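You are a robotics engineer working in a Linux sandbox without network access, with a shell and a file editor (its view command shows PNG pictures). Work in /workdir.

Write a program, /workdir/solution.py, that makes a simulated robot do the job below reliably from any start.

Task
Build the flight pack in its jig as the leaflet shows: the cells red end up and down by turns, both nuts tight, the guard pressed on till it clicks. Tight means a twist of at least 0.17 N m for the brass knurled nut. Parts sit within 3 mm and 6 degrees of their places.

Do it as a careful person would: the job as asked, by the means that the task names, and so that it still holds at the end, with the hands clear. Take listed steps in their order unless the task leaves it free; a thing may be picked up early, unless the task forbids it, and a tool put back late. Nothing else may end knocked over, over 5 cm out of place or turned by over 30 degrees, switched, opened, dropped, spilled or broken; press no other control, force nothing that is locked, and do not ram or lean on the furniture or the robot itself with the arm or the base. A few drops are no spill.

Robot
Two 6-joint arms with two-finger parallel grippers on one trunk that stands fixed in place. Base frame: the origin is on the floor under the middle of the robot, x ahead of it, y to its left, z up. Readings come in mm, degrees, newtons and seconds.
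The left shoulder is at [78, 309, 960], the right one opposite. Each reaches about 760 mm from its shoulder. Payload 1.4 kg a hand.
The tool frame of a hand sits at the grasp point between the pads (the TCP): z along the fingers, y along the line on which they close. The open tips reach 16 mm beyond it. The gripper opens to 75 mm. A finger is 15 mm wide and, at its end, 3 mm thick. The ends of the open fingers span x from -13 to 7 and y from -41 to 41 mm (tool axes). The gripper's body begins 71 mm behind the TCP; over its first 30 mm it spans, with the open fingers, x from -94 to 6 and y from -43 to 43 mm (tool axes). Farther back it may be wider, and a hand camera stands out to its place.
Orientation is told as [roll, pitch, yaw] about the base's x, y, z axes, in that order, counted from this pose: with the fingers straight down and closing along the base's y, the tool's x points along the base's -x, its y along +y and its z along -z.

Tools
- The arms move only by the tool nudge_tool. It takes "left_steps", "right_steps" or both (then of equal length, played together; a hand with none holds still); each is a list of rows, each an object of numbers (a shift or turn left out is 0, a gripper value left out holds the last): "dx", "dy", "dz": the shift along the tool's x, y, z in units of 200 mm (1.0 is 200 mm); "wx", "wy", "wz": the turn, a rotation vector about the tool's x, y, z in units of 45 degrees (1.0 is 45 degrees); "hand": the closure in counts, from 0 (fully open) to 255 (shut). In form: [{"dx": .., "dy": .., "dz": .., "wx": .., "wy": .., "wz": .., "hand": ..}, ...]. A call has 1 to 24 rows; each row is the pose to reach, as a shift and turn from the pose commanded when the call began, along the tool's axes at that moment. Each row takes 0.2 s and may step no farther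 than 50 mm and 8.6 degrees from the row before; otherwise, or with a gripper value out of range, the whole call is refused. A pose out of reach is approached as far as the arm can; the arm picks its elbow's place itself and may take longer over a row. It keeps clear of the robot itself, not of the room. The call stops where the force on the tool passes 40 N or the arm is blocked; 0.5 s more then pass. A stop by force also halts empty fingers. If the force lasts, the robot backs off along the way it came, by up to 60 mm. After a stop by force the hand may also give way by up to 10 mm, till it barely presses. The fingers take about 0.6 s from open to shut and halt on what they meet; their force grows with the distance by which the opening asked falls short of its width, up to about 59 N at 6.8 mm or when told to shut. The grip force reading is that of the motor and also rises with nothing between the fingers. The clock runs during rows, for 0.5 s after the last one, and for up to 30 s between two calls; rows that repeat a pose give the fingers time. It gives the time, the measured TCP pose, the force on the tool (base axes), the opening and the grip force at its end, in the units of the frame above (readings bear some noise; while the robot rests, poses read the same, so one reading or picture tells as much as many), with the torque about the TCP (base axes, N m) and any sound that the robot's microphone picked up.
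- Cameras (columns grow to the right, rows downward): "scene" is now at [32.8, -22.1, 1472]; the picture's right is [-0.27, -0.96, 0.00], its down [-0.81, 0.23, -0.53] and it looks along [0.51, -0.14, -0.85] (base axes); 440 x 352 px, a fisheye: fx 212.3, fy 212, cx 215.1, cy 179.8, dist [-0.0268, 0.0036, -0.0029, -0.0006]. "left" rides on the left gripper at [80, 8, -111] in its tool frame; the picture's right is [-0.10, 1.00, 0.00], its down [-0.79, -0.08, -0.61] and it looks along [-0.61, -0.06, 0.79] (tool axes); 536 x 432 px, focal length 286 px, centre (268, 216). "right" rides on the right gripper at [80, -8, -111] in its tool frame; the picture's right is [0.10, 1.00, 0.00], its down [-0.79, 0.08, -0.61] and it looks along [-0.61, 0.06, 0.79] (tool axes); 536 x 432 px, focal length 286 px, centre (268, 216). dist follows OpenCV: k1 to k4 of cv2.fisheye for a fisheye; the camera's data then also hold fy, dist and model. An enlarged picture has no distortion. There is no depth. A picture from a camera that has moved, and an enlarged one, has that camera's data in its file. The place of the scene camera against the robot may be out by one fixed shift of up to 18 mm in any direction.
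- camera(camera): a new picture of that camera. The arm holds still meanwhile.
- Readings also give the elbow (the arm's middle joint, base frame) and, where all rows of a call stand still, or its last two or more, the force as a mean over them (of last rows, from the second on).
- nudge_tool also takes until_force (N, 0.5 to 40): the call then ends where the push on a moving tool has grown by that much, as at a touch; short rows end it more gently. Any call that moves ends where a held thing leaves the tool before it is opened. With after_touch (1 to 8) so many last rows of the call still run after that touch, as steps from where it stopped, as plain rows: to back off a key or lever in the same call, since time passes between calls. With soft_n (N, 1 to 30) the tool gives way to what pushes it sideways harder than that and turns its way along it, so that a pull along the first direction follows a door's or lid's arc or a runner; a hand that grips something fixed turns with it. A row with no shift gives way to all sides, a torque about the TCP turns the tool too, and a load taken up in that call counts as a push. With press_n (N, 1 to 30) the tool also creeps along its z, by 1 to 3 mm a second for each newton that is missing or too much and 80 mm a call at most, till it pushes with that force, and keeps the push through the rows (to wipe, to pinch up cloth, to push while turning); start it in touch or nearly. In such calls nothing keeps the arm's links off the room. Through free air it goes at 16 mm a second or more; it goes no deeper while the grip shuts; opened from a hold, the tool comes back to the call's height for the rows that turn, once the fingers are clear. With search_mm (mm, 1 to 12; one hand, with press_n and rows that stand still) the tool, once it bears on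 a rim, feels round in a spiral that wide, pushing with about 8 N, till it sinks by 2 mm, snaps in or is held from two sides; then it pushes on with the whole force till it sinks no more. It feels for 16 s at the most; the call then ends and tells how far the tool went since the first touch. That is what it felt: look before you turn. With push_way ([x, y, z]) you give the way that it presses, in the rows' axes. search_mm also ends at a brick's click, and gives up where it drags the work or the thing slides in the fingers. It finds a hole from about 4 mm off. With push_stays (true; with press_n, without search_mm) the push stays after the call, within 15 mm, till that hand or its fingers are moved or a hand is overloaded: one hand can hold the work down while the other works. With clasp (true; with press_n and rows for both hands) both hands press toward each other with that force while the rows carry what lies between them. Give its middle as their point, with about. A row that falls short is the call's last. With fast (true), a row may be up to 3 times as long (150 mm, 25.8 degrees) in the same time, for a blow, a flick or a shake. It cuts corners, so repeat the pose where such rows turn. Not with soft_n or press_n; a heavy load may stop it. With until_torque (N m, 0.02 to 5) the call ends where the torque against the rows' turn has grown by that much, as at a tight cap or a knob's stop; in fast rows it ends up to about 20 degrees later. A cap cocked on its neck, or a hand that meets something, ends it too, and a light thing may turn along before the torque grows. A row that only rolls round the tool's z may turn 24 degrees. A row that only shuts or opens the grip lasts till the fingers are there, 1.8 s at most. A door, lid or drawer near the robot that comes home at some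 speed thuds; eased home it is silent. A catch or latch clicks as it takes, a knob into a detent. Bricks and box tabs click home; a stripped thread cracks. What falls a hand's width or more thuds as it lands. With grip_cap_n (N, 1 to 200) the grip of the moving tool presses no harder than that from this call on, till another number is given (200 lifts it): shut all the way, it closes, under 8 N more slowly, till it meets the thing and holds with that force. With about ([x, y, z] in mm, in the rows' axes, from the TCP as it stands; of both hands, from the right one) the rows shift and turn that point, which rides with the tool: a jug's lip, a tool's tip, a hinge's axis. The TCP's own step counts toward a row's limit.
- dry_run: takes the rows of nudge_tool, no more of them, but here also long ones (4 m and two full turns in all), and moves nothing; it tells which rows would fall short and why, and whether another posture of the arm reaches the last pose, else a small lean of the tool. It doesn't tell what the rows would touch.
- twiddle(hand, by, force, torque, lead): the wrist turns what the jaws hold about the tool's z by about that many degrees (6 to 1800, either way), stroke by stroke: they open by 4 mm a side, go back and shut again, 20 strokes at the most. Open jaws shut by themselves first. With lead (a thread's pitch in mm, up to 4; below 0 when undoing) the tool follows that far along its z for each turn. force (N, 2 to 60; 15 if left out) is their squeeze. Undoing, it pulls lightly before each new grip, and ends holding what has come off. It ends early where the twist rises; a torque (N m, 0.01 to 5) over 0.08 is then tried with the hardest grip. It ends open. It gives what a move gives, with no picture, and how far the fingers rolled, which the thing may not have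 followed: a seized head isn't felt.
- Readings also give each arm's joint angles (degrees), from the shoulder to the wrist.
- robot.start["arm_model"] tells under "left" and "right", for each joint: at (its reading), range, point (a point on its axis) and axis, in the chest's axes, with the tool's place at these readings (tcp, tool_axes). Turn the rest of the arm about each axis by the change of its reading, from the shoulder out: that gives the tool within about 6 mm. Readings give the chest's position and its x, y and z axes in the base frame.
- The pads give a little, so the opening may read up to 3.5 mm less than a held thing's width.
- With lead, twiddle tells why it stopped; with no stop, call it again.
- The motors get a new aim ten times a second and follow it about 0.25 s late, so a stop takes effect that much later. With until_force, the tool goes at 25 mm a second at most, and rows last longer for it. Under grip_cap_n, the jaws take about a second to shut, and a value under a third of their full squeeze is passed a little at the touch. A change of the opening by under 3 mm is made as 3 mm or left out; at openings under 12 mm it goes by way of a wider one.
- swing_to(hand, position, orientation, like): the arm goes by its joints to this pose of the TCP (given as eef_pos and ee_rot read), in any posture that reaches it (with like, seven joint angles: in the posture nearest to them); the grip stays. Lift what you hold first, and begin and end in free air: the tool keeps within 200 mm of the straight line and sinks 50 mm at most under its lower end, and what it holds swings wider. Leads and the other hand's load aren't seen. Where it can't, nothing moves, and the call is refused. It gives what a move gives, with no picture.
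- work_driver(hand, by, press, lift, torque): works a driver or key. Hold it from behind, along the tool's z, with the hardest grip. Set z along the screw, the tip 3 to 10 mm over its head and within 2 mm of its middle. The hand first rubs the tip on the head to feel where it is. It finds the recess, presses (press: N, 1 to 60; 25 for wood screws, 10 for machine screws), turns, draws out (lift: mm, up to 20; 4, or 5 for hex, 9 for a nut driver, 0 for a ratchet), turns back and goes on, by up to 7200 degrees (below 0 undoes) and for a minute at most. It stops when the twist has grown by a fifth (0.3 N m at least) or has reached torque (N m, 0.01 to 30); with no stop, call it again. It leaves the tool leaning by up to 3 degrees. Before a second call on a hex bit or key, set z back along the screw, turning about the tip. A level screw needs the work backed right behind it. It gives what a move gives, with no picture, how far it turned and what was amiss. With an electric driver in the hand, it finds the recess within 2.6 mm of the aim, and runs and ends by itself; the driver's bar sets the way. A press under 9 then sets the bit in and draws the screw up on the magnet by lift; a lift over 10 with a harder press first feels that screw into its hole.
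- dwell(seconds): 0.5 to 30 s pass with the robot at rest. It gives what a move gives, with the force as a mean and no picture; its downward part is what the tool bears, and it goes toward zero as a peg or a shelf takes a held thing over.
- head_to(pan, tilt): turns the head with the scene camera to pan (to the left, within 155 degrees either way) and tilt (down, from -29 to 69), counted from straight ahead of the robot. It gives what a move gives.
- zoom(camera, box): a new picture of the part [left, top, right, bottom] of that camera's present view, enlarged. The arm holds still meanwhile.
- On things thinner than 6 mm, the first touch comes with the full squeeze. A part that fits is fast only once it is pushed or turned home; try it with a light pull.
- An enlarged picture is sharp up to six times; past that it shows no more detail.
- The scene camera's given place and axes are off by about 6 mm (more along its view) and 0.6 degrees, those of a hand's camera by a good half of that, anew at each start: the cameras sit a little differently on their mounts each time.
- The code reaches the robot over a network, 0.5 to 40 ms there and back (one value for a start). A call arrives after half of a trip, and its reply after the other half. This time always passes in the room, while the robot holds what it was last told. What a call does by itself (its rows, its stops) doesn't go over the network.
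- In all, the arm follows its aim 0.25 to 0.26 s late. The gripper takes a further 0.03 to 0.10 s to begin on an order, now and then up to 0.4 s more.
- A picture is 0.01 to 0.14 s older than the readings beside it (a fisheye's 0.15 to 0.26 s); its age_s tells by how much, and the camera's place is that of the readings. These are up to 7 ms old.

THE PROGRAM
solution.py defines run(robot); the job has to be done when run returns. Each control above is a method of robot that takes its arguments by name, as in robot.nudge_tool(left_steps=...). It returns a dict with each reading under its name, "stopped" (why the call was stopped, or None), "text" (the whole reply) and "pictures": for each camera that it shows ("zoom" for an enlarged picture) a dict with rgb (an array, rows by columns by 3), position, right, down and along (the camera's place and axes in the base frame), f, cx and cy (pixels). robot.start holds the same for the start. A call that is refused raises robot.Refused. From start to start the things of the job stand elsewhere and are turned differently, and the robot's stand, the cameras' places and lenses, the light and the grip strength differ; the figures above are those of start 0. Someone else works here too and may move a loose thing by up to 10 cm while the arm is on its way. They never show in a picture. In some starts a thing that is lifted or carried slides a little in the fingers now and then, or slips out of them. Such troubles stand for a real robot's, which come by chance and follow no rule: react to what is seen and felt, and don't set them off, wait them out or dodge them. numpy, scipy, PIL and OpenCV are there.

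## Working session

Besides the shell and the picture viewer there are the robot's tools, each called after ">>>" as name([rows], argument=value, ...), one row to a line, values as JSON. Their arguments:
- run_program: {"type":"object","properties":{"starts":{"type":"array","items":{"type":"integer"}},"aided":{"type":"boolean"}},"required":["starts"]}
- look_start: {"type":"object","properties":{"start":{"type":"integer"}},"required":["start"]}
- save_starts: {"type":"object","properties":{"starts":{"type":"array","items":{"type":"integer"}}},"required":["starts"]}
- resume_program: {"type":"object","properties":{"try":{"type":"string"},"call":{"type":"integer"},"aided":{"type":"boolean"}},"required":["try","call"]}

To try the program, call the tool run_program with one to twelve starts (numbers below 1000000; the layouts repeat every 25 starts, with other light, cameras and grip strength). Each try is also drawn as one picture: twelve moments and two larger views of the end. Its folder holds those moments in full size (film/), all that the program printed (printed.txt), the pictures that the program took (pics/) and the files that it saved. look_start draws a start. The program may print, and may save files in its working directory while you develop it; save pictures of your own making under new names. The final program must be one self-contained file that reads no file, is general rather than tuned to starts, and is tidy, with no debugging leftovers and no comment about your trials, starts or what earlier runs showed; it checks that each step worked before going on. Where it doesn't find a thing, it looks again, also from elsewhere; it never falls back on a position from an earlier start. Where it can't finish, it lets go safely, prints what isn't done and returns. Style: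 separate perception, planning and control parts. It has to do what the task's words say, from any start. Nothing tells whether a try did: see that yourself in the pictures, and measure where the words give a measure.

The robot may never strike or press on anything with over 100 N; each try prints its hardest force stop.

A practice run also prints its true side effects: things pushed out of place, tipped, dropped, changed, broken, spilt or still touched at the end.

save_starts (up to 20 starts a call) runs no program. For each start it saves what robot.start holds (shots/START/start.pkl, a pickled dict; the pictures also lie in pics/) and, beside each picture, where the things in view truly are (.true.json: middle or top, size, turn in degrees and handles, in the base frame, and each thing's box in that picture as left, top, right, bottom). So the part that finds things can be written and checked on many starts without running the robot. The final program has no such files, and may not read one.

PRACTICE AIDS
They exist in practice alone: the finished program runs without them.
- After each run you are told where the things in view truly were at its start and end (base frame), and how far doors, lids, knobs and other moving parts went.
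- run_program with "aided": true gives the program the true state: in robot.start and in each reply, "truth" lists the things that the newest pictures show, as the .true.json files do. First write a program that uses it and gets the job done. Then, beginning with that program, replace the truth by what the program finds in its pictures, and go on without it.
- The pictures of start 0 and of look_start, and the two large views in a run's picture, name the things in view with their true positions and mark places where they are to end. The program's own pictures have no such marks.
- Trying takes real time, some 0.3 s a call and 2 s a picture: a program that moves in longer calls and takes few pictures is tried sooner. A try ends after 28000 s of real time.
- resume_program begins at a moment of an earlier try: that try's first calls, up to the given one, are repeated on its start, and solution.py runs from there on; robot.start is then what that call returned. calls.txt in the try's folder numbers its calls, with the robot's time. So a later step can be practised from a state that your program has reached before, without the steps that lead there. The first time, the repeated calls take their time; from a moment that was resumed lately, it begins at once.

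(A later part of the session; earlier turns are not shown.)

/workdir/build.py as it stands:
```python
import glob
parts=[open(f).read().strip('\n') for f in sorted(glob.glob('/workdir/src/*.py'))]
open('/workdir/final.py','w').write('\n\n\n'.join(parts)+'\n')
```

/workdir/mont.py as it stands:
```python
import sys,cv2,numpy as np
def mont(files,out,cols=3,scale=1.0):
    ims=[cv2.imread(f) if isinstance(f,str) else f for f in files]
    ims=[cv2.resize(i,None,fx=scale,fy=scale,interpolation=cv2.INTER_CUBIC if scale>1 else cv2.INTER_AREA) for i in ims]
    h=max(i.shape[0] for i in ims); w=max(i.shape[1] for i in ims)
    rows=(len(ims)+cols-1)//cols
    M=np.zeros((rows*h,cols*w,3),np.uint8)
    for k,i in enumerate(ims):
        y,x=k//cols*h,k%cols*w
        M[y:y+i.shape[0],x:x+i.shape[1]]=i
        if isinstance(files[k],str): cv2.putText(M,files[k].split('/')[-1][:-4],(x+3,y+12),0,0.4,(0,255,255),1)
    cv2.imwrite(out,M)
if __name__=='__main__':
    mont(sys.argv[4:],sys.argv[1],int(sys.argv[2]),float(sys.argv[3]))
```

>>> resume_program(try="056_start1", call=251, aided=true)

```text
start 1: the program ran to its end; ended at 448 s after 94 calls; force stops 0; side effects: none; picture: runs/058_start1/film.png
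truly, at the start (base frame, mm): cell shell middle [388.0, -329.0, 786.0], turned -90.0 degrees; lithium cell middle [478.0, 164.0, 776.0], turned -90.0 degrees; lithium cell middle [478.0, 216.0, 776.0], turned -90.0 degrees; lithium cell middle [534.0, 113.0, 776.0], turned -90.0 degrees; lithium cell middle [534.0, 216.0, 776.0], turned -90.0 degrees; lithium cell middle [478.0, 112.0, 776.0], turned -90.0 degrees; orange spacer frame middle [456.0, -311.0, 745.0], turned -90.0 degrees; green contact board middle [623.0, -288.0, 750.0], turned -31.0 degrees; blue pack cover middle [398.0, -81.0, 745.0], turned -68.0 degrees; brass knurled nut middle [428.0, 72.0, 746.0], turned 86.0 degrees; brass knurled nut middle [413.0, 194.0, 746.0], turned -107.0 degrees; red connector guard middle [446.0, 288.0, 747.0], turned -82.0 degrees
truly, at the end (base frame, mm): cell shell middle [526.0, -71.0, 792.0], turned -90.0 degrees; orange spacer frame middle [456.0, -311.0, 745.0], turned -90.0 degrees; green contact board middle [525.0, -71.0, 811.0], turned -90.0 degrees; blue pack cover middle [398.0, -81.0, 745.0], turned -68.0 degrees; red connector guard middle [525.0, -97.0, 821.0], turned 91.0 degrees
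guard: the guard lies another way round than it seemed
pressed, clicks 1 height -5.1
calls 345 real 197
```

```bash
cd /workdir; cp final_keep3.py solution.py; cut -c1-200 runs/058_start1/trace.txt | tail -50
```

```text
== fill guard 12 ck 251
next_move [251-251 t330] guard[399, -238, 747] y114 t0 -> r 1.3 (l19 y24 rm48 op17) (l20 y0 rm19 op17) x0 real 1
review 255 guard[399, -238, 747] y114 t0 ['0.45 t0', '0.19 t89'] T[396, -231, 747] y-67 t180
observe [255-258 t338] guard sup 0.97/93 tool [1.0 -0.1 1.4 0.1 -0.2 -0.2] part [0.1 0.2 0.3 -1.7 -0.4 -0.7] worst 0.78/75 board
locate [253-258] RAISED Surprise('the guard lies another way round than it seemed')
grasp [251-258] RAISED Surprise('the guard lies another way round than it seemed')
## PRINT guard: the guard lies another way round than it seemed
== fill guard 12 ck 258
next_move [258-258 t338] guard[398, -238, 747] y113 t178 VIA [392.0 -415.0] r 15.2 (l49 y-66 rm20 op18) (l-40 y-92 rm24 op18) x0 real 19
review 262 guard[398, -238, 747] y113 t178 ['0.35 t179', '0.19 t0'] T[396, -231, 747] y-67 t180
observe [262-265 t350] guard sup 0.75/75 tool [1.6 -0.5 -0.0 -0.1 -0.4 -0.2] part [1.8 0.8 -0.4 1.6 1.9 0.3] worst 0.11/94 shell
locate [260-265 t350] guard[398, -236, 747] y113 t180 T[396, -231, 747] y-67 t180
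observe [266-268 t357] guard sup 0.68/68 tool [0.9 -0.6 -0.3 0.0 -0.2 -0.2] part [-1.3 0.1 -0.0 -0.0 0.0 0.2] worst 0.86/54 stand
observe [270-272 t361] guard sup 0.59/57 tool [0.3 -0.1 0.3 0.0 0.0 -0.0] part [-0.0 -0.1 0.0 -0.0 0.0 -0.0] worst 0.92/41 stand
grasp [258-273 t362] guard w 12.8 miss [-0.7 1.2 -0.7 -0.1 0.0 0.2]
observe [274-276 t365] guard sup 0.84/32 tool [0.1 -0.4 -0.2 0.0 -0.1 -0.1] part [-0.3 0.8 -0.0 -0.0 1.3 -0.2] worst 0.96/90 stand
observe [278-281 t374] guard sup 0.80/57 tool [2.1 2.0 -0.4 0.3 -0.8 -0.0] part [-1.1 0.5 0.2 -0.0 -0.3 0.1] worst 0.94/90 stand
observe [282-285 t376] guard sup 0.81/64 tool [0.2 0.4 -0.4 0.0 -0.0 0.0] part [-0.5 0.1 0.1 -0.1 -0.3 0.1] worst 0.94/89 stand
swing [286-287 t381]  [-2.9 4.0 1.0 0.6 1.0 -0.0] F [-1.7 0.2 4.5]
observe [290-293 t386] guard sup 0.78/71 tool [-0.4 -0.7 -0.3 0.0 0.0 -0.1] part [0.5 -0.9 -0.8 -0.6 -0.7 -0.5] worst 0.94/112 stand
locate [290-293 t386] guard[389, -404, 750] y-57 t89 T[388, -398, 750] y-93 t90
put_down [276-293 t386]
== fill guard 12 ck 293
next_move [293-293 t386] guard[389, -404, 750] y-57 t89 -> r 5.1 (l49 y-92 rm21 op18) (l-40 y-90 rm19 op18) x0 real 89
observe [295-298 t393] guard sup 0.82/77 tool [0.4 1.4 -0.6 0.4 -0.2 -0.1] part [0.2 0.6 2.0 -0.1 3.0 -0.1] worst 0.97/76 spacer
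locate [295-298 t393] guard[390, -402, 750] y85 t90 T[388, -398, 750] y-93 t90
observe [301-303 t399] guard sup 0.78/72 tool [0.4 -0.0 0.1 0.2 -0.2 -0.2] part [0.0 -0.0 -0.4 0.1 0.0 -0.0] worst 0.91/69 spacer
observe [305-307 t403] guard sup 0.65/62 tool [-0.1 -0.2 -0.1 0.0 0.1 -0.0] part [-0.0 0.1 0.3 -0.0 0.0 -0.0] worst 0.85/59 spacer
grasp [293-308 t404] guard w 12.9 miss [-1.0 -0.6 0.1 -0.1 -0.3 0.1]
observe [309-311 t407] guard sup 0.89/37 tool [0.2 0.9 -0.2 -0.0 -0.0 0.2] part [0.0 -0.1 -0.7 0.0 1.2 -0.1] worst 0.97/76 spacer
observe [313-316 t416] guard sup 0.75/47 tool [0.3 -1.7 -1.5 -0.6 0.3 -0.1] part [0.0 -0.5 -1.0 -0.0 -1.1 0.1] worst 0.76/275 board
bring [311-317 t419]  [0.5 3.4 16.4 0.7 -0.1 -0.2] F [0.5 0.4 0.4]
observe [317-320 t419] guard sup 0.79/48 tool [-0.3 0.9 -0.2 0.1 0.1 0.2] part [-0.0 -0.3 -0.3 0.0 -0.1 -0.0] worst 0.78/272 board
observe [321-324 t421] guard sup 0.73/47 tool [0.0 -0.1 -0.2 -0.0 0.1 0.1] part [0.0 -0.3 -0.1 0.0 -0.1 -0.0] worst 0.79/267 board
align [317-324 t421] [-0.3 -0.3 0.0 0.1 -0.2 0.2] h 8.4
swing [324-325 t424]  [0.0 -0.8 5.5 0.1 -0.3 0.5] F [-2.1 0.6 2.7]
observe [325-328 t424] guard sup 0.69/39 tool [0.3 0.3 0.8 0.1 0.0 0.0] part [-0.0 -0.0 -0.2 -0.0 -0.1 -0.0] worst 0.78/250 board
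rock [328-329 t427]
observe [329-332 t427] guard sup 0.69/38 tool [0.0 -0.0 0.0 -0.0 0.0 0.0] part [-0.0 0.0 -0.2 -0.0 -0.1 -0.0] worst 0.77/249 board
engage [317-332 t427]  [-0.5 -1.0 2.2 -0.9 -0.1 1.1] F [-3.0 0.2 0.7]
!! 334 nudge_tool None ['heard: snap'] 30.9 12.9
press_till_click [332-334 t432]  [1.8 -2.4 -5.1 -1.2 -1.3 1.1] F [-1.2 0.2 17.4]
observe [337-340 t437] guard sup 0.76/71 tool [-0.4 0.5 -0.5 0.1 0.1 0.1] part [0.2 0.7 -0.6 -0.1 -0.2 0.1] worst 0.73/342 board
back_off [340-340 t437]
back_off [340-344 t448]
```

```bash
cd /workdir; python3 build.py; cp final.py solution.py; cp final.py final_keep4.py; python3 -c "import solution"; md5sum solution.py; grep -n "harness\|/workdir\|open(" solution.py; diff final_keep3.py solution.py | grep -c '^[<>]'
```

```text
187b4750b48b379d9d7697cb4a2067ae  solution.py
87
```

>>> run_program(starts=[102,104,107,110,112,115,120,124], aided=false)

```text
start 102: the program ran to its end; ended at 1895 s after 1361 calls; force stops 0; side effects: none; picture: runs/059_start102/film.png
truly, at the start (base frame, mm): cell shell middle [438.0, -232.0, 786.0], turned -96.0 degrees; lithium cell middle [513.0, 270.0, 776.0], turned -90.0 degrees; lithium cell middle [513.0, 322.0, 776.0], turned -90.0 degrees; lithium cell middle [569.0, 218.0, 776.0], turned -90.0 degrees; lithium cell middle [569.0, 322.0, 776.0], turned -90.0 degrees; lithium cell middle [513.0, 218.0, 776.0], turned -90.0 degrees; lithium cell middle [569.0, 270.0, 776.0], turned -90.0 degrees; orange spacer frame middle [489.0, -83.0, 745.0], turned -80.0 degrees; green contact board middle [640.0, -257.0, 760.0], turned -86.0 degrees; blue pack cover middle [628.0, -198.0, 745.0], turned -86.0 degrees; brass knurled nut middle [449.0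, 272.0, 746.0], turned -89.0 degrees; red connector guard middle [408.0, 227.0, 747.0], turned -143.0 degrees
truly, at the end (base frame, mm): cell shell middle [561.0, 36.0, 792.0], turned -90.0 degrees; lithium cell middle [561.0, 47.0, 782.0], turned -120.0 degrees; lithium cell middle [561.0, 25.0, 782.0], turned -130.0 degrees; lithium cell middle [561.0, 4.0, 782.0], turned -160.0 degrees; lithium cell middle [561.0, -17.0, 782.0], turned 60.0 degrees; lithium cell middle [562.0, 89.0, 782.0], turned 123.0 degrees; lithium cell middle [562.0, 67.0, 782.0], turned -150.0 degrees; orange spacer frame middle [561.0, 36.0, 806.0], turned -90.0 degrees; green contact board middle [561.0, 36.0, 825.0], turned -90.0 degrees; blue pack cover middle [561.0, 36.0, 822.0], turned -90.0 degrees; brass knurled nut middle [561.0, -39.0, 833.0], turned -46.0 degrees; brass knurled nut middle [561.0, 111.0, 833.0], turned 115.0 degrees; red connector guard middle [561.0, 10.0, 835.0], turned -90.0 degrees
The flight pack is built.

start 104: the program ran to its end; ended at 1496 s after 913 calls; force stops 0; side effects: none; picture: runs/059_start104/film.png
truly, at the start (base frame, mm): cell shell middle [407.0, 2.0, 786.0], turned -111.0 degrees; lithium cell middle [478.0, 377.0, 776.0], turned -90.0 degrees; lithium cell middle [477.0, 429.0, 776.0], turned -90.0 degrees; lithium cell middle [534.0, 325.0, 776.0], turned -90.0 degrees; lithium cell middle [533.0, 429.0, 776.0], turned -90.0 degrees; lithium cell middle [478.0, 325.0, 776.0], turned -90.0 degrees; lithium cell middle [534.0, 377.0, 776.0], turned -90.0 degrees; orange spacer frame middle [456.0, -98.0, 745.0], turned -90.0 degrees; green contact board middle [629.0, -110.0, 750.0], turned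 97.0 degrees; blue pack cover middle [561.0, -153.0, 745.0], turned -109.0 degrees; brass knurled nut middle [389.0, 353.0, 746.0], turned -113.0 degrees; red connector guard middle [409.0, 451.0, 747.0], turned -115.0 degrees
truly, at the end (base frame, mm): cell shell middle [525.0, 142.0, 792.0], turned -90.0 degrees; lithium cell middle [526.0, 110.0, 782.0], turned -170.0 degrees; lithium cell middle [440.0, 209.0, 772.0], turned -30.0 degrees; lithium cell middle [525.0, 152.0, 782.0], turned 101.0 degrees; lithium cell middle [525.0, 132.0, 782.0], turned -120.0 degrees; lithium cell middle [525.0, 196.0, 782.0], turned 90.0 degrees; lithium cell middle [526.0, 174.0, 782.0], turned -110.0 degrees; orange spacer frame middle [456.0, -98.0, 745.0], turned -90.0 degrees; green contact board middle [629.0, -110.0, 750.0], turned 97.0 degrees; blue pack cover middle [561.0, -153.0, 745.0], turned -109.0 degrees; brass knurled nut middle [451.0, 258.0, 746.0], turned -134.0 degrees; brass knurled nut middle [389.0, 353.0, 746.0], turned -113.0 degrees
cell: the cell is not where it should be
cell: the cell is not where it should be
cell: the cell is not where it should be
cell: the cell is not where it should be
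cell: the cell is not where it should be
cell: the cell is not where it should be
cell: the cell is not where it should be
cell: the cell is not where it should be
cell: the cell is not where it should be
cell: the cell is not where it should be
cell: the cell is not where it should be
cell: the cell is not where it should be
cell: the cell is not where it should be
cell: the cell is not where it should be
cell: the cell is not where it should be
cell: the cell is not where it should be
cell: the cell is not where it should be
cell: the cell is not where it should be
cell: the cell is not where it should be
cell: the cell is not where it should be
cell: the cell is not where it should be
cell: the cell is not where it should be
cell: the cell is not where it should be
Stopped: the cell could not be finished
Not done: cell not fitted, spacer not fitted, board not fitted, cover not fitted, nut not fitted, nut not fitted, guard not fitted, nuts not tight

start 107: the program ran to its end; ended at 1893 s after 1360 calls; force stops 0; side effects: none; picture: runs/059_start107/film.png
truly, at the start (base frame, mm): cell shell middle [450.0, -88.0, 786.0], turned -125.0 degrees; lithium cell middle [513.0, 323.0, 776.0], turned -90.0 degrees; orange spacer frame middle [493.0, -216.0, 745.0], turned -90.0 degrees; green contact board middle [565.0, -261.0, 764.0], turned 34.0 degrees; blue pack cover middle [667.0, -289.0, 745.0], turned -160.0 degrees; brass knurled nut middle [419.0, 110.0, 746.0], turned -137.0 degrees; brass knurled nut middle [484.0, 158.0, 746.0], turned -119.0 degrees; red connector guard middle [592.0, 383.0, 747.0], turned -167.0 degrees
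truly, at the end (base frame, mm): cell shell middle [561.0, 36.0, 792.0], turned -90.0 degrees; lithium cell middle [561.0, 47.0, 782.0], turned -79.0 degrees; lithium cell middle [561.0, 25.0, 782.0], turned -110.0 degrees; lithium cell middle [561.0, 4.0, 782.0], turned -50.0 degrees; lithium cell middle [561.0, -18.0, 782.0], turned -10.0 degrees; lithium cell middle [560.0, 90.0, 782.0], turned -90.0 degrees; lithium cell middle [561.0, 68.0, 782.0], turned -120.0 degrees; orange spacer frame middle [561.0, 36.0, 806.0], turned -90.0 degrees; green contact board middle [560.0, 36.0, 825.0], turned -90.0 degrees; blue pack cover middle [560.0, 36.0, 822.0], turned -90.0 degrees; brass knurled nut middle [560.0, -39.0, 833.0], turned 162.0 degrees; brass knurled nut middle [561.0, 111.0, 833.0], turned 52.0 degrees; red connector guard middle [560.0, 10.0, 835.0], turned 90.0 degrees
cover: the cover is not where it should be
The flight pack is built.

start 110: the program ran to its end; ended at 1765 s after 1271 calls; force stops 0; side effects: none; picture: runs/059_start110/film.png
truly, at the start (base frame, mm): cell shell middle [444.0, -188.0, 786.0], turned -96.0 degrees; lithium cell middle [513.0, 270.0, 776.0], turned -90.0 degrees; lithium cell middle [513.0, 322.0, 776.0], turned -90.0 degrees; lithium cell middle [569.0, 218.0, 776.0], turned -90.0 degrees; lithium cell middle [569.0, 322.0, 776.0], turned -90.0 degrees; lithium cell middle [513.0, 218.0, 776.0], turned -90.0 degrees; lithium cell middle [569.0, 270.0, 776.0], turned -90.0 degrees; orange spacer frame middle [491.0, -205.0, 745.0], turned -90.0 degrees; green contact board middle [641.0, -286.0, 760.0], turned -105.0 degrees; blue pack cover middle [629.0, -312.0, 745.0],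 turned -105.0 degrees; brass knurled nut middle [435.0, 239.0, 746.0], turned -76.0 degrees; red connector guard middle [407.0, 386.0, 747.0], turned 64.0 degrees
truly, at the end (base frame, mm): cell shell middle [561.0, 35.0, 792.0], turned -90.0 degrees; lithium cell middle [562.0, 46.0, 782.0], turned -80.0 degrees; lithium cell middle [562.0, 24.0, 782.0], turned -170.0 degrees; lithium cell middle [562.0, 3.0, 782.0], turned -170.0 degrees; lithium cell middle [562.0, -18.0, 782.0], turned -101.0 degrees; lithium cell middle [561.0, 89.0, 782.0], turned 121.0 degrees; lithium cell middle [562.0, 67.0, 782.0], turned -180.0 degrees; orange spacer frame middle [561.0, 35.0, 806.0], turned -90.0 degrees; green contact board middle [561.0, 35.0, 825.0], turned -90.0 degrees; blue pack cover middle [561.0, 35.0, 822.0], turned -90.0 degrees; brass knurled nut middle [561.0, -40.0, 833.0], turned -42.0 degrees; brass knurled nut middle [561.0, 110.0, 833.0], turned -139.0 degrees; red connector guard middle [561.0, 9.0, 835.0], turned 89.0 degrees
The flight pack is built.

start 112: the program ran to its end; ended at 1628 s after 1192 calls; force stops 0; side effects: none; picture: runs/059_start112/film.png
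truly, at the start (base frame, mm): cell shell middle [439.0, -305.0, 786.0], turned -73.0 degrees; lithium cell middle [478.0, 164.0, 776.0], turned -90.0 degrees; lithium cell middle [478.0, 216.0, 776.0], turned -90.0 degrees; lithium cell middle [534.0, 216.0, 776.0], turned -90.0 degrees; lithium cell middle [478.0, 112.0, 776.0], turned -90.0 degrees; lithium cell middle [534.0, 164.0, 776.0], turned -90.0 degrees; orange spacer frame middle [404.0, -75.0, 745.0], turned 111.0 degrees; blue pack cover middle [583.0, -411.0, 745.0], turned 15.0 degrees; brass knurled nut middle [407.0, 96.0, 746.0], turned -24.0 degrees; brass knurled nut middle [386.0, 144.0, 746.0], turned -94.0 degrees; red connector guard middle [388.0, 232.0, 747.0], turned 102.0 degrees
truly, at the end (base frame, mm): cell shell middle [525.0, -71.0, 792.0], turned -90.0 degrees; lithium cell middle [525.0, -104.0, 782.0], turned -150.0 degrees; lithium cell middle [525.0, -82.0, 782.0], turned -50.0 degrees; lithium cell middle [526.0, -61.0, 782.0], turned -40.0 degrees; lithium cell middle [526.0, -125.0, 782.0], turned -145.0 degrees; lithium cell middle [525.0, -18.0, 782.0], turned -80.0 degrees; lithium cell middle [526.0, -40.0, 782.0], turned -130.0 degrees; orange spacer frame middle [525.0, -71.0, 806.0], turned -90.0 degrees; green contact board middle [525.0, -71.0, 825.0], turned -90.0 degrees; blue pack cover middle [526.0, -72.0, 822.0], turned -90.0 degrees; brass knurled nut middle [525.0, 4.0, 833.0], turned -108.0 degrees; brass knurled nut middle [525.0, -146.0, 833.0], turned -42.0 degrees; red connector guard middle [526.0, -97.0, 835.0], turned 91.0 degrees
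The flight pack is built.

start 115: the program ran to its end; ended at 1551 s after 1206 calls; force stops 1, the hardest at 40 N; side effects: none; picture: runs/059_start115/film.png
truly, at the start (base frame, mm): cell shell middle [436.0, -235.0, 786.0], turned -95.0 degrees; lithium cell middle [513.0, 270.0, 776.0], turned -90.0 degrees; lithium cell middle [513.0, 322.0, 776.0], turned -90.0 degrees; lithium cell middle [569.0, 218.0, 776.0], turned -90.0 degrees; lithium cell middle [569.0, 322.0, 776.0], turned -90.0 degrees; lithium cell middle [513.0, 218.0, 776.0], turned -90.0 degrees; lithium cell middle [569.0, 270.0, 776.0], turned -90.0 degrees; orange spacer frame middle [502.0, -188.0, 745.0], turned -91.0 degrees; green contact board middle [510.0, -317.0, 758.0], turned 46.0 degrees; blue pack cover middle [678.0, -195.0, 745.0], turned -39.0 degrees; brass knurled nut middle [432.0, 31.0, 746.0], turned -71.0 degrees; brass knurled nut middle [414.0, 256.0, 746.0], turned -157.0 degrees; red connector guard middle [437.0, 338.0, 747.0], turned 14.0 degrees
truly, at the end (base frame, mm): cell shell middle [459.0, 37.0, 756.0], turned -73.0 degrees; lithium cell middle [465.0, 50.0, 755.0], turned -70.0 degrees; lithium cell middle [459.0, 71.0, 755.0], turned -73.0 degrees; lithium cell middle [476.0, 8.0, 755.0], turned -49.0 degrees; lithium cell middle [482.0, -12.0, 756.0], turned -99.0 degrees; lithium cell middle [453.0, 92.0, 755.0], turned 103.0 degrees; lithium cell middle [470.0, 29.0, 755.0], turned 105.0 degrees; orange spacer frame middle [443.0, 32.0, 754.0], turned -76.0 degrees; green contact board middle [427.0, 28.0, 753.0], turned -74.0 degrees; blue pack cover middle [429.0, 29.0, 754.0], turned -74.0 degrees; brass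 knurled nut middle [439.0, -47.0, 753.0], turned 117.0 degrees
cover: stopped in row 8 (right hand): the held thing left the tool; the commanded pose is now the measured one
nut: the nut is not where it should be
nut: stopped in row 8 (right hand): the arm was blocked; the commanded pose is now the measured one
nut: stopped in row 12 (right hand): the force on the tool passed its limit at 40 N (the readings are from after the stop); the commanded pose is now the measured one
nut: the shell has left the jig
nut: the shell has left the jig
nut: the shell has left the jig
nut: the shell has left the jig
nut: the shell has left the jig
nut: the shell has left the jig
nut: the shell has left the jig
nut: the shell has left the jig
nut: the shell has left the jig
nut: the shell has left the jig
nut: the shell has left the jig
nut: the shell has left the jig
nut: the shell has left the jig
Stopped: the nut could not be finished
Not done: guard not fitted, nuts not tight, shell out of place, spacer out of place, cover out of place, nut out of place, nut out of place

start 120: the program ran to its end; ended at 1777 s after 1298 calls; force stops 0; side effects: none; picture: runs/059_start120/film.png
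truly, at the start (base frame, mm): cell shell middle [399.0, 7.0, 786.0], turned -94.0 degrees; lithium cell middle [478.0, 324.0, 776.0], turned -90.0 degrees; orange spacer frame middle [472.0, -113.0, 745.0], turned -82.0 degrees; green contact board middle [581.0, -75.0, 761.0], turned -21.0 degrees; blue pack cover middle [582.0, -87.0, 745.0], turned -99.0 degrees; brass knurled nut middle [433.0, 211.0, 746.0], turned -121.0 degrees; brass knurled nut middle [401.0, 363.0, 746.0], turned 133.0 degrees; red connector guard middle [357.0, 448.0, 747.0], turned 91.0 degrees
truly, at the end (base frame, mm): cell shell middle [526.0, 142.0, 792.0], turned -90.0 degrees; lithium cell middle [526.0, 152.0, 782.0], turned -110.0 degrees; lithium cell middle [525.0, 173.0, 782.0], turned -99.0 degrees; lithium cell middle [526.0, 109.0, 782.0], turned -170.0 degrees; lithium cell middle [525.0, 88.0, 782.0], turned -130.0 degrees; lithium cell middle [525.0, 195.0, 782.0], turned 60.0 degrees; lithium cell middle [526.0, 131.0, 782.0], turned -120.0 degrees; orange spacer frame middle [525.0, 141.0, 806.0], turned -90.0 degrees; green contact board middle [525.0, 141.0, 825.0], turned -90.0 degrees; blue pack cover middle [525.0, 141.0, 822.0], turned -90.0 degrees; brass knurled nut middle [526.0, 217.0, 833.0], turned -107.0 degrees; brass knurled nut middle [525.0, 67.0, 833.0], turned -46.0 degrees; red connector guard middle [525.0, 115.0, 835.0], turned 90.0 degrees
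board: the board has moved
board: the board is not where it should be
The flight pack is built.

start 124: the program ran to its end; ended at 1822 s after 1302 calls; force stops 0; side effects: none; picture: runs/059_start124/film.png
truly, at the start (base frame, mm): cell shell middle [423.0, -186.0, 786.0], turned -87.0 degrees; lithium cell middle [513.0, 271.0, 776.0], turned -90.0 degrees; lithium cell middle [513.0, 323.0, 776.0], turned -90.0 degrees; lithium cell middle [569.0, 219.0, 776.0], turned -90.0 degrees; lithium cell middle [569.0, 323.0, 776.0], turned -90.0 degrees; lithium cell middle [513.0, 219.0, 776.0], turned -90.0 degrees; lithium cell middle [569.0, 271.0, 776.0], turned -90.0 degrees; orange spacer frame middle [490.0, -170.0, 745.0], turned -87.0 degrees; green contact board middle [643.0, -273.0, 760.0], turned -109.0 degrees; blue pack cover middle [651.0, -283.0, 745.0], turned 84.0 degrees; brass knurled nut middle [499.0, 153.0, 746.0], turned -114.0 degrees; brass knurled nut middle [417.0, 230.0, 746.0], turned -63.0 degrees; red connector guard middle [462.0, 395.0, 747.0], turned -85.0 degrees
truly, at the end (base frame, mm): cell shell middle [561.0, 36.0, 792.0], turned -90.0 degrees; lithium cell middle [561.0, 47.0, 782.0], turned -158.0 degrees; lithium cell middle [561.0, 25.0, 782.0], turned -101.0 degrees; lithium cell middle [561.0, 4.0, 782.0], turned -171.0 degrees; lithium cell middle [561.0, -17.0, 782.0], turned -21.0 degrees; lithium cell middle [561.0, 90.0, 782.0], turned 114.0 degrees; lithium cell middle [561.0, 69.0, 782.0], turned 153.0 degrees; orange spacer frame middle [561.0, 36.0, 806.0], turned -90.0 degrees; green contact board middle [560.0, 36.0, 825.0], turned -90.0 degrees; blue pack cover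 middle [560.0, 36.0, 822.0], turned -90.0 degrees; brass knurled nut middle [560.0, 111.0, 833.0], turned 70.0 degrees; brass knurled nut middle [561.0, -39.0, 833.0], turned 9.0 degrees; red connector guard middle [560.0, 10.0, 835.0], turned -91.0 degrees
The flight pack is built.
```

View /workdir/runs/059_start104/film.png

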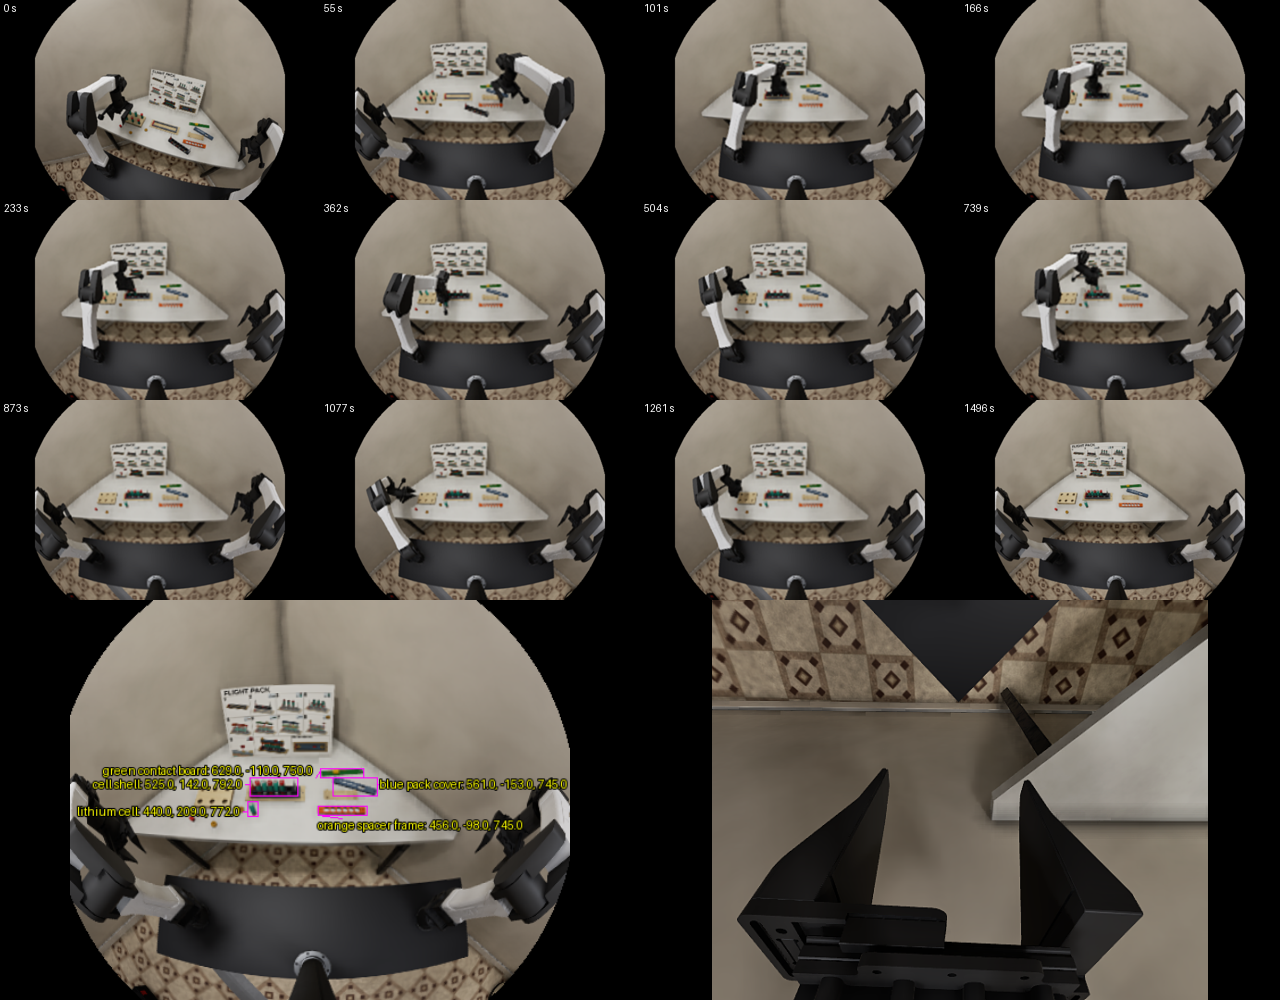

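View /workdir/runs/059_start115/film.png

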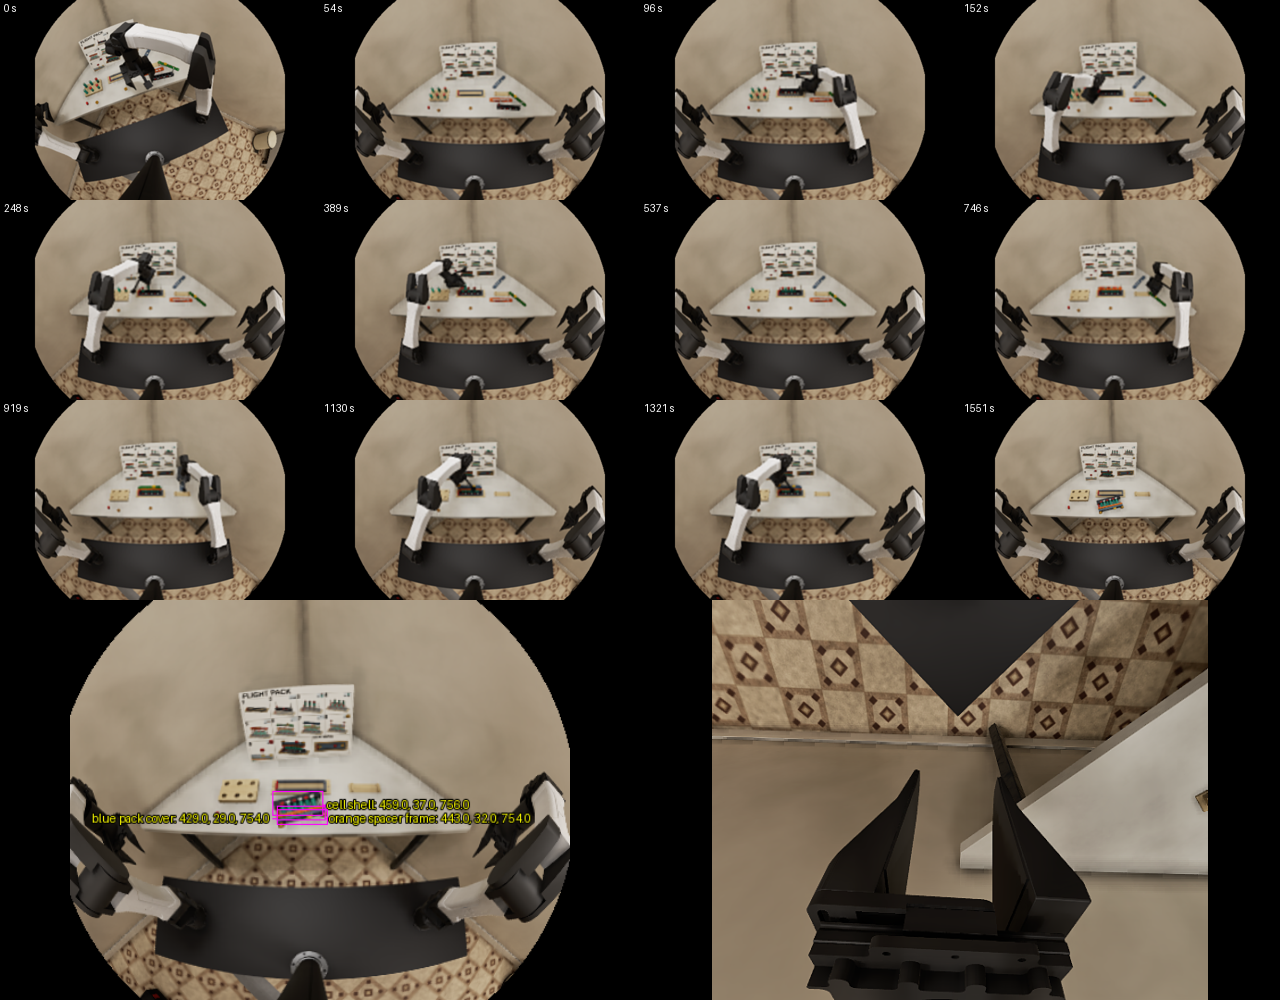

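```bash
cd /workdir; for s in 104 115; do echo == $s; ls runs/059_start$s; awk '{printf "%s:%s ", $1, substr($4,1,1)}' runs/059_start$s/calls.txt | fold -w 220 | tail -24; done; for d in runs/059_start*; do echo $d $(stat -c %y $d/pics/$(ls -tr $d/pics | head -1) | cut -c12-19) $(stat -c %y $d/printed.txt | cut -c12-19); done
```

```text
== 104
calls.txt
film
film.png
pics
printed.txt
solution.py
 47:z 48:n 49:c 50:z 51:n 52:c 53:z 54:n 55:c 56:z 57:n 58:c 59:z 60:n 61:n 62:c 63:z 64:n 65:n 66:n 67:c 68:z 69:z 70:n 71:n 72:c 73:z 74:z 75:n 76:n 77:c 78:z 79:n 80:c 81:z 82:n 83:n 84:c 85:z 86:n 87:n 88:n 89:c 90:z
 91:z 92:n 93:n 94:n 95:n 96:n 97:c 98:z 99:z 100:n 101:c 102:z 103:z 104:n 105:c 106:z 107:z 108:n 109:c 110:z 111:z 112:n 113:c 114:z 115:z 116:n 117:n 118:c 119:z 120:z 121:n 122:n 123:n 124:c 125:z 126:z 127:n 128:n 
129:c 130:z 131:z 132:n 133:n 134:n 135:c 136:z 137:n 138:c 139:z 140:n 141:n 142:c 143:z 144:n 145:n 146:c 147:z 148:z 149:n 150:n 151:n 152:n 153:n 154:n 155:n 156:n 157:c 158:z 159:z 160:n 161:c 162:z 163:z 164:n 165:
c 166:z 167:z 168:n 169:c 170:z 171:z 172:n 173:c 174:z 175:z 176:n 177:c 178:z 179:z 180:n 181:n 182:c 183:z 184:z 185:n 186:n 187:n 188:c 189:z 190:z 191:n 192:c 193:z 194:z 195:n 196:c 197:z 198:n 199:c 200:z 201:n 20
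2:n 203:c 204:z 205:n 206:n 207:c 208:z 209:z 210:n 211:n 212:n 213:n 214:n 215:c 216:z 217:z 218:n 219:c 220:z 221:z 222:n 223:c 224:z 225:z 226:n 227:c 228:z 229:z 230:n 231:c 232:z 233:z 234:n 235:n 236:n 237:c 238:z 
239:z 240:n 241:n 242:n 243:c 244:z 245:z 246:n 247:n 248:c 249:z 250:z 251:n 252:n 253:c 254:z 255:n 256:n 257:c 258:z 259:n 260:n 261:c 262:z 263:n 264:n 265:c 266:z 267:z 268:n 269:n 270:n 271:n 272:n 273:n 274:c 275:
z 276:z 277:n 278:c 279:z 280:z 281:d 282:n 283:c 284:z 285:z 286:n 287:n 288:c 289:z 290:z 291:n 292:c 293:z 294:z 295:n 296:n 297:n 298:n 299:n 300:c 301:z 302:c 303:z 304:z 305:n 306:n 307:z 308:z 309:z 310:z 311:z 31
2:z 313:z 314:z 315:z 316:z 317:n 318:n 319:c 320:z 321:z 322:d 323:n 324:n 325:n 326:z 327:z 328:z 329:z 330:z 331:z 332:z 333:z 334:z 335:z 336:n 337:n 338:c 339:z 340:c 341:n 342:n 343:n 344:n 345:c 346:z 347:c 348:n 
349:n 350:n 351:n 352:c 353:z 354:z 355:d 356:n 357:n 358:n 359:z 360:z 361:z 362:z 363:z 364:z 365:z 366:z 367:z 368:z 369:n 370:n 371:c 372:z 373:z 374:n 375:c 376:z 377:n 378:n 379:c 380:z 381:n 382:n 383:c 384:z 385:
n 386:c 387:z 388:z 389:n 390:n 391:n 392:n 393:n 394:n 395:n 396:c 397:z 398:z 399:n 400:c 401:z 402:z 403:n 404:c 405:z 406:z 407:n 408:c 409:z 410:z 411:n 412:n 413:n 414:c 415:z 416:z 417:n 418:n 419:n 420:c 421:z 42
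2:z 423:n 424:c 425:z 426:z 427:d 428:n 429:n 430:z 431:z 432:z 433:z 434:z 435:z 436:z 437:z 438:z 439:z 440:n 441:n 442:c 443:z 444:z 445:d 446:n 447:n 448:n 449:z 450:z 451:z 452:z 453:z 454:z 455:z 456:z 457:z 458:z 
459:n 460:n 461:c 462:z 463:c 464:n 465:n 466:n 467:n 468:c 469:z 470:c 471:n 472:n 473:n 474:n 475:c 476:z 477:z 478:d 479:n 480:n 481:n 482:z 483:z 484:z 485:z 486:z 487:z 488:z 489:z 490:z 491:z 492:n 493:n 494:c 495:
z 496:z 497:d 498:n 499:n 500:n 501:z 502:z 503:z 504:z 505:z 506:z 507:z 508:z 509:z 510:z 511:n 512:n 513:c 514:z 515:z 516:n 517:c 518:z 519:n 520:n 521:c 522:z 523:n 524:n 525:c 526:z 527:n 528:n 529:c 530:z 531:z 53
2:n 533:n 534:n 535:n 536:n 537:n 538:n 539:c 540:z 541:z 542:n 543:c 544:z 545:z 546:n 547:c 548:z 549:z 550:n 551:c 552:z 553:z 554:n 555:n 556:n 557:c 558:z 559:z 560:n 561:n 562:n 563:c 564:z 565:z 566:n 567:c 568:z 
569:z 570:d 571:n 572:n 573:n 574:z 575:z 576:z 577:z 578:z 579:z 580:z 581:z 582:z 583:z 584:n 585:n 586:c 587:z 588:z 589:d 590:n 591:n 592:n 593:z 594:z 595:z 596:z 597:z 598:z 599:z 600:z 601:z 602:z 603:n 604:n 605:
c 606:z 607:c 608:n 609:n 610:n 611:n 612:c 613:z 614:c 615:n 616:n 617:n 618:n 619:c 620:z 621:z 622:d 623:n 624:n 625:n 626:z 627:z 628:z 629:z 630:z 631:z 632:z 633:z 634:z 635:z 636:n 637:n 638:c 639:z 640:z 641:d 64
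2:n 643:n 644:n 645:z 646:z 647:z 648:z 649:z 650:z 651:z 652:z 653:z 654:z 655:n 656:n 657:c 658:z 659:z 660:d 661:n 662:n 663:n 664:z 665:z 666:z 667:z 668:z 669:z 670:z 671:z 672:z 673:z 674:n 675:n 676:c 677:z 678:z 
679:d 680:n 681:n 682:z 683:z 684:z 685:z 686:z 687:z 688:z 689:z 690:z 691:z 692:n 693:n 694:c 695:z 696:c 697:n 698:n 699:n 700:n 701:c 702:z 703:c 704:n 705:n 706:n 707:n 708:c 709:z 710:z 711:d 712:n 713:n 714:n 715:
z 716:z 717:z 718:z 719:z 720:z 721:z 722:z 723:z 724:z 725:n 726:n 727:c 728:z 729:z 730:d 731:n 732:n 733:n 734:z 735:z 736:z 737:z 738:z 739:z 740:z 741:z 742:z 743:z 744:n 745:n 746:c 747:z 748:z 749:d 750:n 751:n 75
2:n 753:z 754:z 755:z 756:z 757:z 758:z 759:z 760:z 761:z 762:z 763:n 764:n 765:c 766:z 767:z 768:d 769:n 770:n 771:n 772:z 773:z 774:z 775:z 776:z 777:z 778:z 779:z 780:z 781:z 782:n 783:n 784:c 785:z 786:c 787:n 788:n 
789:n 790:n 791:c 792:z 793:c 794:n 795:n 796:n 797:n 798:c 799:z 800:z 801:d 802:n 803:n 804:n 805:z 806:z 807:z 808:z 809:z 810:z 811:z 812:z 813:z 814:z 815:n 816:n 817:c 818:z 819:z 820:d 821:n 822:n 823:n 824:z 825:
z 826:z 827:z 828:z 829:z 830:z 831:z 832:z 833:z 834:n 835:n 836:c 837:z 838:z 839:d 840:n 841:n 842:z 843:z 844:z 845:z 846:z 847:z 848:z 849:z 850:z 851:z 852:n 853:n 854:c 855:z 856:z 857:d 858:n 859:n 860:n 861:z 86
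2:z 863:z 864:z 865:z 866:z 867:z 868:z 869:z 870:z 871:n 872:n 873:c 874:z 875:c 876:n 877:n 878:n 879:n 880:c 881:z 882:c 883:n 884:n 885:n 886:n 887:c 888:z 889:z 890:d 891:n 892:n 893:n 894:z 895:z 896:z 897:z 898:z 
899:z 900:z 901:z 902:z 903:z 904:n 905:n 906:c 907:z 908:z 909:d 910:n 911:n 912:n 913:z == 115
calls.txt
film
film.png
pics
printed.txt
solution.py
z 386:z 387:z 388:z 389:z 390:z 391:z 392:z 393:z 394:z 395:z 396:n 397:n 398:c 399:z 400:z 401:n 402:c 403:z 404:n 405:c 406:z 407:n 408:n 409:c 410:z 411:n 412:n 413:c 414:z 415:z 416:n 417:n 418:n 419:n 420:n 421:c 42
2:z 423:z 424:n 425:c 426:z 427:z 428:n 429:c 430:z 431:z 432:n 433:c 434:z 435:z 436:n 437:c 438:z 439:z 440:n 441:c 442:z 443:z 444:n 445:n 446:n 447:n 448:n 449:n 450:n 451:n 452:n 453:n 454:n 455:n 456:n 457:n 458:n 
459:c 460:z 461:z 462:d 463:n 464:n 465:n 466:z 467:z 468:z 469:z 470:z 471:z 472:z 473:z 474:z 475:z 476:z 477:z 478:z 479:n 480:n 481:c 482:z 483:z 484:n 485:c 486:z 487:n 488:n 489:c 490:z 491:n 492:n 493:c 494:z 495:
n 496:n 497:n 498:c 499:z 500:z 501:n 502:c 503:z 504:z 505:n 506:n 507:n 508:n 509:n 510:c 511:z 512:c 513:z 514:z 515:n 516:n 517:n 518:n 519:c 520:z 521:c 522:z 523:z 524:n 525:n 526:n 527:n 528:c 529:z 530:n 531:n 53
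2:c 533:z 534:n 535:n 536:c 537:z 538:n 539:n 540:c 541:z 542:z 543:n 544:n 545:n 546:n 547:n 548:c 549:z 550:z 551:n 552:c 553:z 554:z 555:n 556:c 557:z 558:z 559:n 560:c 561:z 562:z 563:n 564:c 565:z 566:z 567:n 568:c 
569:z 570:z 571:n 572:c 573:z 574:z 575:n 576:c 577:z 578:z 579:n 580:c 581:z 582:z 583:n 584:c 585:z 586:z 587:n 588:c 589:z 590:z 591:n 592:n 593:n 594:c 595:z 596:z 597:n 598:n 599:n 600:c 601:z 602:z 603:n 604:n 605:
c 606:z 607:z 608:n 609:c 610:z 611:n 612:c 613:z 614:n 615:n 616:c 617:z 618:n 619:n 620:c 621:z 622:z 623:n 624:c 625:z 626:n 627:c 628:z 629:n 630:c 631:z 632:n 633:n 634:n 635:n 636:c 637:z 638:n 639:n 640:n 641:c 64
2:z 643:n 644:n 645:c 646:z 647:z 648:n 649:n 650:n 651:n 652:c 653:z 654:z 655:n 656:n 657:c 658:z 659:z 660:n 661:n 662:c 663:z 664:n 665:n 666:c 667:z 668:z 669:n 670:c 671:z 672:z 673:n 674:n 675:n 676:n 677:n 678:c 
679:z 680:z 681:d 682:n 683:n 684:n 685:z 686:z 687:z 688:z 689:z 690:z 691:z 692:z 693:z 694:z 695:z 696:z 697:n 698:n 699:c 700:z 701:z 702:n 703:n 704:n 705:c 706:z 707:n 708:c 709:z 710:n 711:n 712:c 713:z 714:n 715:
n 716:c 717:z 718:n 719:c 720:z 721:n 722:c 723:z 724:n 725:c 726:z 727:n 728:c 729:z 730:n 731:c 732:z 733:n 734:c 735:z 736:n 737:c 738:z 739:n 740:c 741:z 742:n 743:c 744:z 745:n 746:n 747:n 748:c 749:z 750:n 751:n 75
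2:n 753:c 754:z 755:n 756:c 757:z 758:c 759:z 760:z 761:n 762:n 763:n 764:c 765:z 766:n 767:n 768:c 769:z 770:n 771:c 772:z 773:n 774:n 775:d 776:n 777:n 778:n 779:z 780:z 781:z 782:z 783:z 784:z 785:z 786:z 787:z 788:z 
789:z 790:n 791:n 792:c 793:z 794:c 795:z 796:z 797:n 798:n 799:c 800:z 801:n 802:c 803:z 804:n 805:n 806:c 807:z 808:n 809:n 810:c 811:z 812:z 813:n 814:n 815:c 816:z 817:z 818:n 819:n 820:n 821:n 822:n 823:n 824:c 825:
z 826:c 827:z 828:z 829:n 830:c 831:z 832:c 833:z 834:z 835:n 836:n 837:n 838:c 839:z 840:n 841:c 842:z 843:n 844:n 845:c 846:z 847:n 848:d 849:s 850:n 851:n 852:z 853:z 854:z 855:z 856:z 857:z 858:z 859:z 860:z 861:z 86
2:z 863:n 864:n 865:c 866:z 867:c 868:z 869:z 870:n 871:n 872:n 873:n 874:n 875:c 876:z 877:n 878:n 879:c 880:z 881:n 882:n 883:c 884:z 885:n 886:n 887:c 888:z 889:z 890:n 891:c 892:z 893:z 894:n 895:c 896:z 897:z 898:n 
899:c 900:z 901:z 902:n 903:c 904:z 905:z 906:n 907:c 908:z 909:z 910:n 911:c 912:z 913:z 914:n 915:n 916:n 917:c 918:z 919:z 920:n 921:n 922:n 923:c 924:z 925:z 926:d 927:n 928:n 929:n 930:z 931:z 932:z 933:z 934:z 935:
z 936:z 937:z 938:z 939:z 940:n 941:n 942:c 943:z 944:c 945:z 946:z 947:n 948:c 949:z 950:n 951:c 952:z 953:n 954:n 955:c 956:z 957:n 958:c 959:z 960:z 961:n 962:c 963:z 964:z 965:n 966:c 967:z 968:z 969:n 970:c 971:z 97
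2:z 973:n 974:c 975:z 976:z 977:n 978:n 979:n 980:c 981:z 982:z 983:n 984:n 985:c 986:z 987:z 988:n 989:n 990:n 991:n 992:c 993:z 994:z 995:n 996:n 997:n 998:n 999:n 1000:n 1001:n 1002:c 1003:z 1004:z 1005:n 1006:n 1007:
n 1008:n 1009:n 1010:n 1011:n 1012:n 1013:n 1014:n 1015:n 1016:n 1017:n 1018:n 1019:n 1020:n 1021:c 1022:z 1023:z 1024:n 1025:n 1026:n 1027:n 1028:n 1029:n 1030:n 1031:n 1032:n 1033:n 1034:n 1035:n 1036:n 1037:n 1038:n 1
039:n 1040:c 1041:z 1042:z 1043:n 1044:n 1045:n 1046:n 1047:n 1048:n 1049:n 1050:n 1051:n 1052:n 1053:n 1054:n 1055:n 1056:n 1057:n 1058:c 1059:z 1060:z 1061:n 1062:n 1063:n 1064:n 1065:n 1066:n 1067:n 1068:n 1069:n 1070
:c 1071:z 1072:z 1073:n 1074:n 1075:c 1076:z 1077:c 1078:z 1079:z 1080:n 1081:n 1082:c 1083:z 1084:n 1085:c 1086:z 1087:n 1088:n 1089:c 1090:z 1091:n 1092:n 1093:c 1094:z 1095:z 1096:n 1097:c 1098:z 1099:z 1100:n 1101:c 
1102:z 1103:z 1104:n 1105:c 1106:z 1107:z 1108:n 1109:c 1110:z 1111:z 1112:n 1113:c 1114:z 1115:z 1116:n 1117:n 1118:n 1119:c 1120:z 1121:z 1122:n 1123:n 1124:n 1125:n 1126:c 1127:z 1128:z 1129:n 1130:n 1131:c 1132:z 113
3:z 1134:n 1135:n 1136:n 1137:n 1138:n 1139:n 1140:n 1141:c 1142:z 1143:z 1144:n 1145:n 1146:n 1147:n 1148:n 1149:n 1150:n 1151:n 1152:n 1153:n 1154:n 1155:n 1156:n 1157:n 1158:n 1159:n 1160:n 1161:n 1162:n 1163:n 1164:c
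 1165:z 1166:z 1167:n 1168:n 1169:n 1170:n 1171:n 1172:n 1173:n 1174:n 1175:n 1176:n 1177:n 1178:n 1179:n 1180:n 1181:c 1182:z 1183:z 1184:d 1185:n 1186:d 1187:n 1188:d 1189:n 1190:s 1191:n 1192:n 1193:z 1194:z 1195:z 11
96:z 1197:z 1198:z 1199:z 1200:z 1201:z 1202:z 1203:z 1204:z 1205:z 1206:z runs/059_start102 00:00:00 04:37:51
runs/059_start104 00:00:00 04:26:33
runs/059_start107 00:00:00 04:38:05
runs/059_start110 00:00:00 04:35:54
runs/059_start112 00:00:00 04:31:27
runs/059_start115 00:00:00 04:29:38
runs/059_start120 00:00:00 04:36:23
runs/059_start124 00:00:00 04:35:44
```

```bash
cd /workdir; cat > /tmp/m.py <<'E'
import sys,glob,cv2; sys.path.insert(0,'/workdir')
from mont import mont
run,out,cols,sc=sys.argv[1],sys.argv[2],int(sys.argv[3]),float(sys.argv[4]); ims=[]
for n in sys.argv[5:]:
    for f in glob.glob(f'/workdir/runs/{run}/pics/{int(n):03d}_*.png'):
        im=cv2.resize(cv2.imread(f),(536,432)); cv2.putText(im,n,(5,35),0,1.2,(0,255,255),2); ims.append(im)
mont(ims,out,cols,sc)
E
python3 /tmp/m.py 059_start104 /tmp/a.png 5 0.68 278 279 280 292 293 294 300 301 302 303 304 310 319 320 321 424 425 426 442 443 444 900 906 907 908; python3 /tmp/m.py 059_start115 /tmp/b.png 4 0.8 1126 1127 1128 1131 1132 1133 1141 1142 1143 1164 1165 1166 1181 1182 1183 1193; sed -n 1160,1194p runs/059_start115/calls.txt | tr '\n' ';'
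```

```text
1160 1473.0 s nudge_tool;1161 1476.3 s nudge_tool;1162 1477.8 s nudge_tool;1163 1482.6 s nudge_tool;1164 1482.6 s camera;1165 1482.6 s zoom;1166 1482.8 s zoom;1167 1484.0 s nudge_tool;1168 1489.4 s nudge_tool;1169 1492.7 s nudge_tool;1170 1494.2 s nudge_tool;1171 1495.8 s nudge_tool;1172 1497.6 s nudge_tool;1173 1499.2 s nudge_tool;1174 1503.9 s nudge_tool;1175 1504.8 s nudge_tool;1176 1510.2 s nudge_tool;1177 1513.5 s nudge_tool;1178 1515.9 s nudge_tool;1179 1517.0 s nudge_tool;1180 1519.4 s nudge_tool;1181 1519.4 s camera;1182 1519.5 s zoom;1183 1519.8 s zoom;1184 1529.2 s dwell;1185 1531.2 s nudge_tool;1186 1532.8 s dwell;1187 1535.6 s nudge_tool;1188 1537.1 s dwell;1189 1540.2 s nudge_tool;1190 1541.0 s swing_to;1191 1546.3 s nudge_tool;1192 1548.2 s nudge_tool;1193 1548.3 s zoom;1194 1548.4 s zoom;
```

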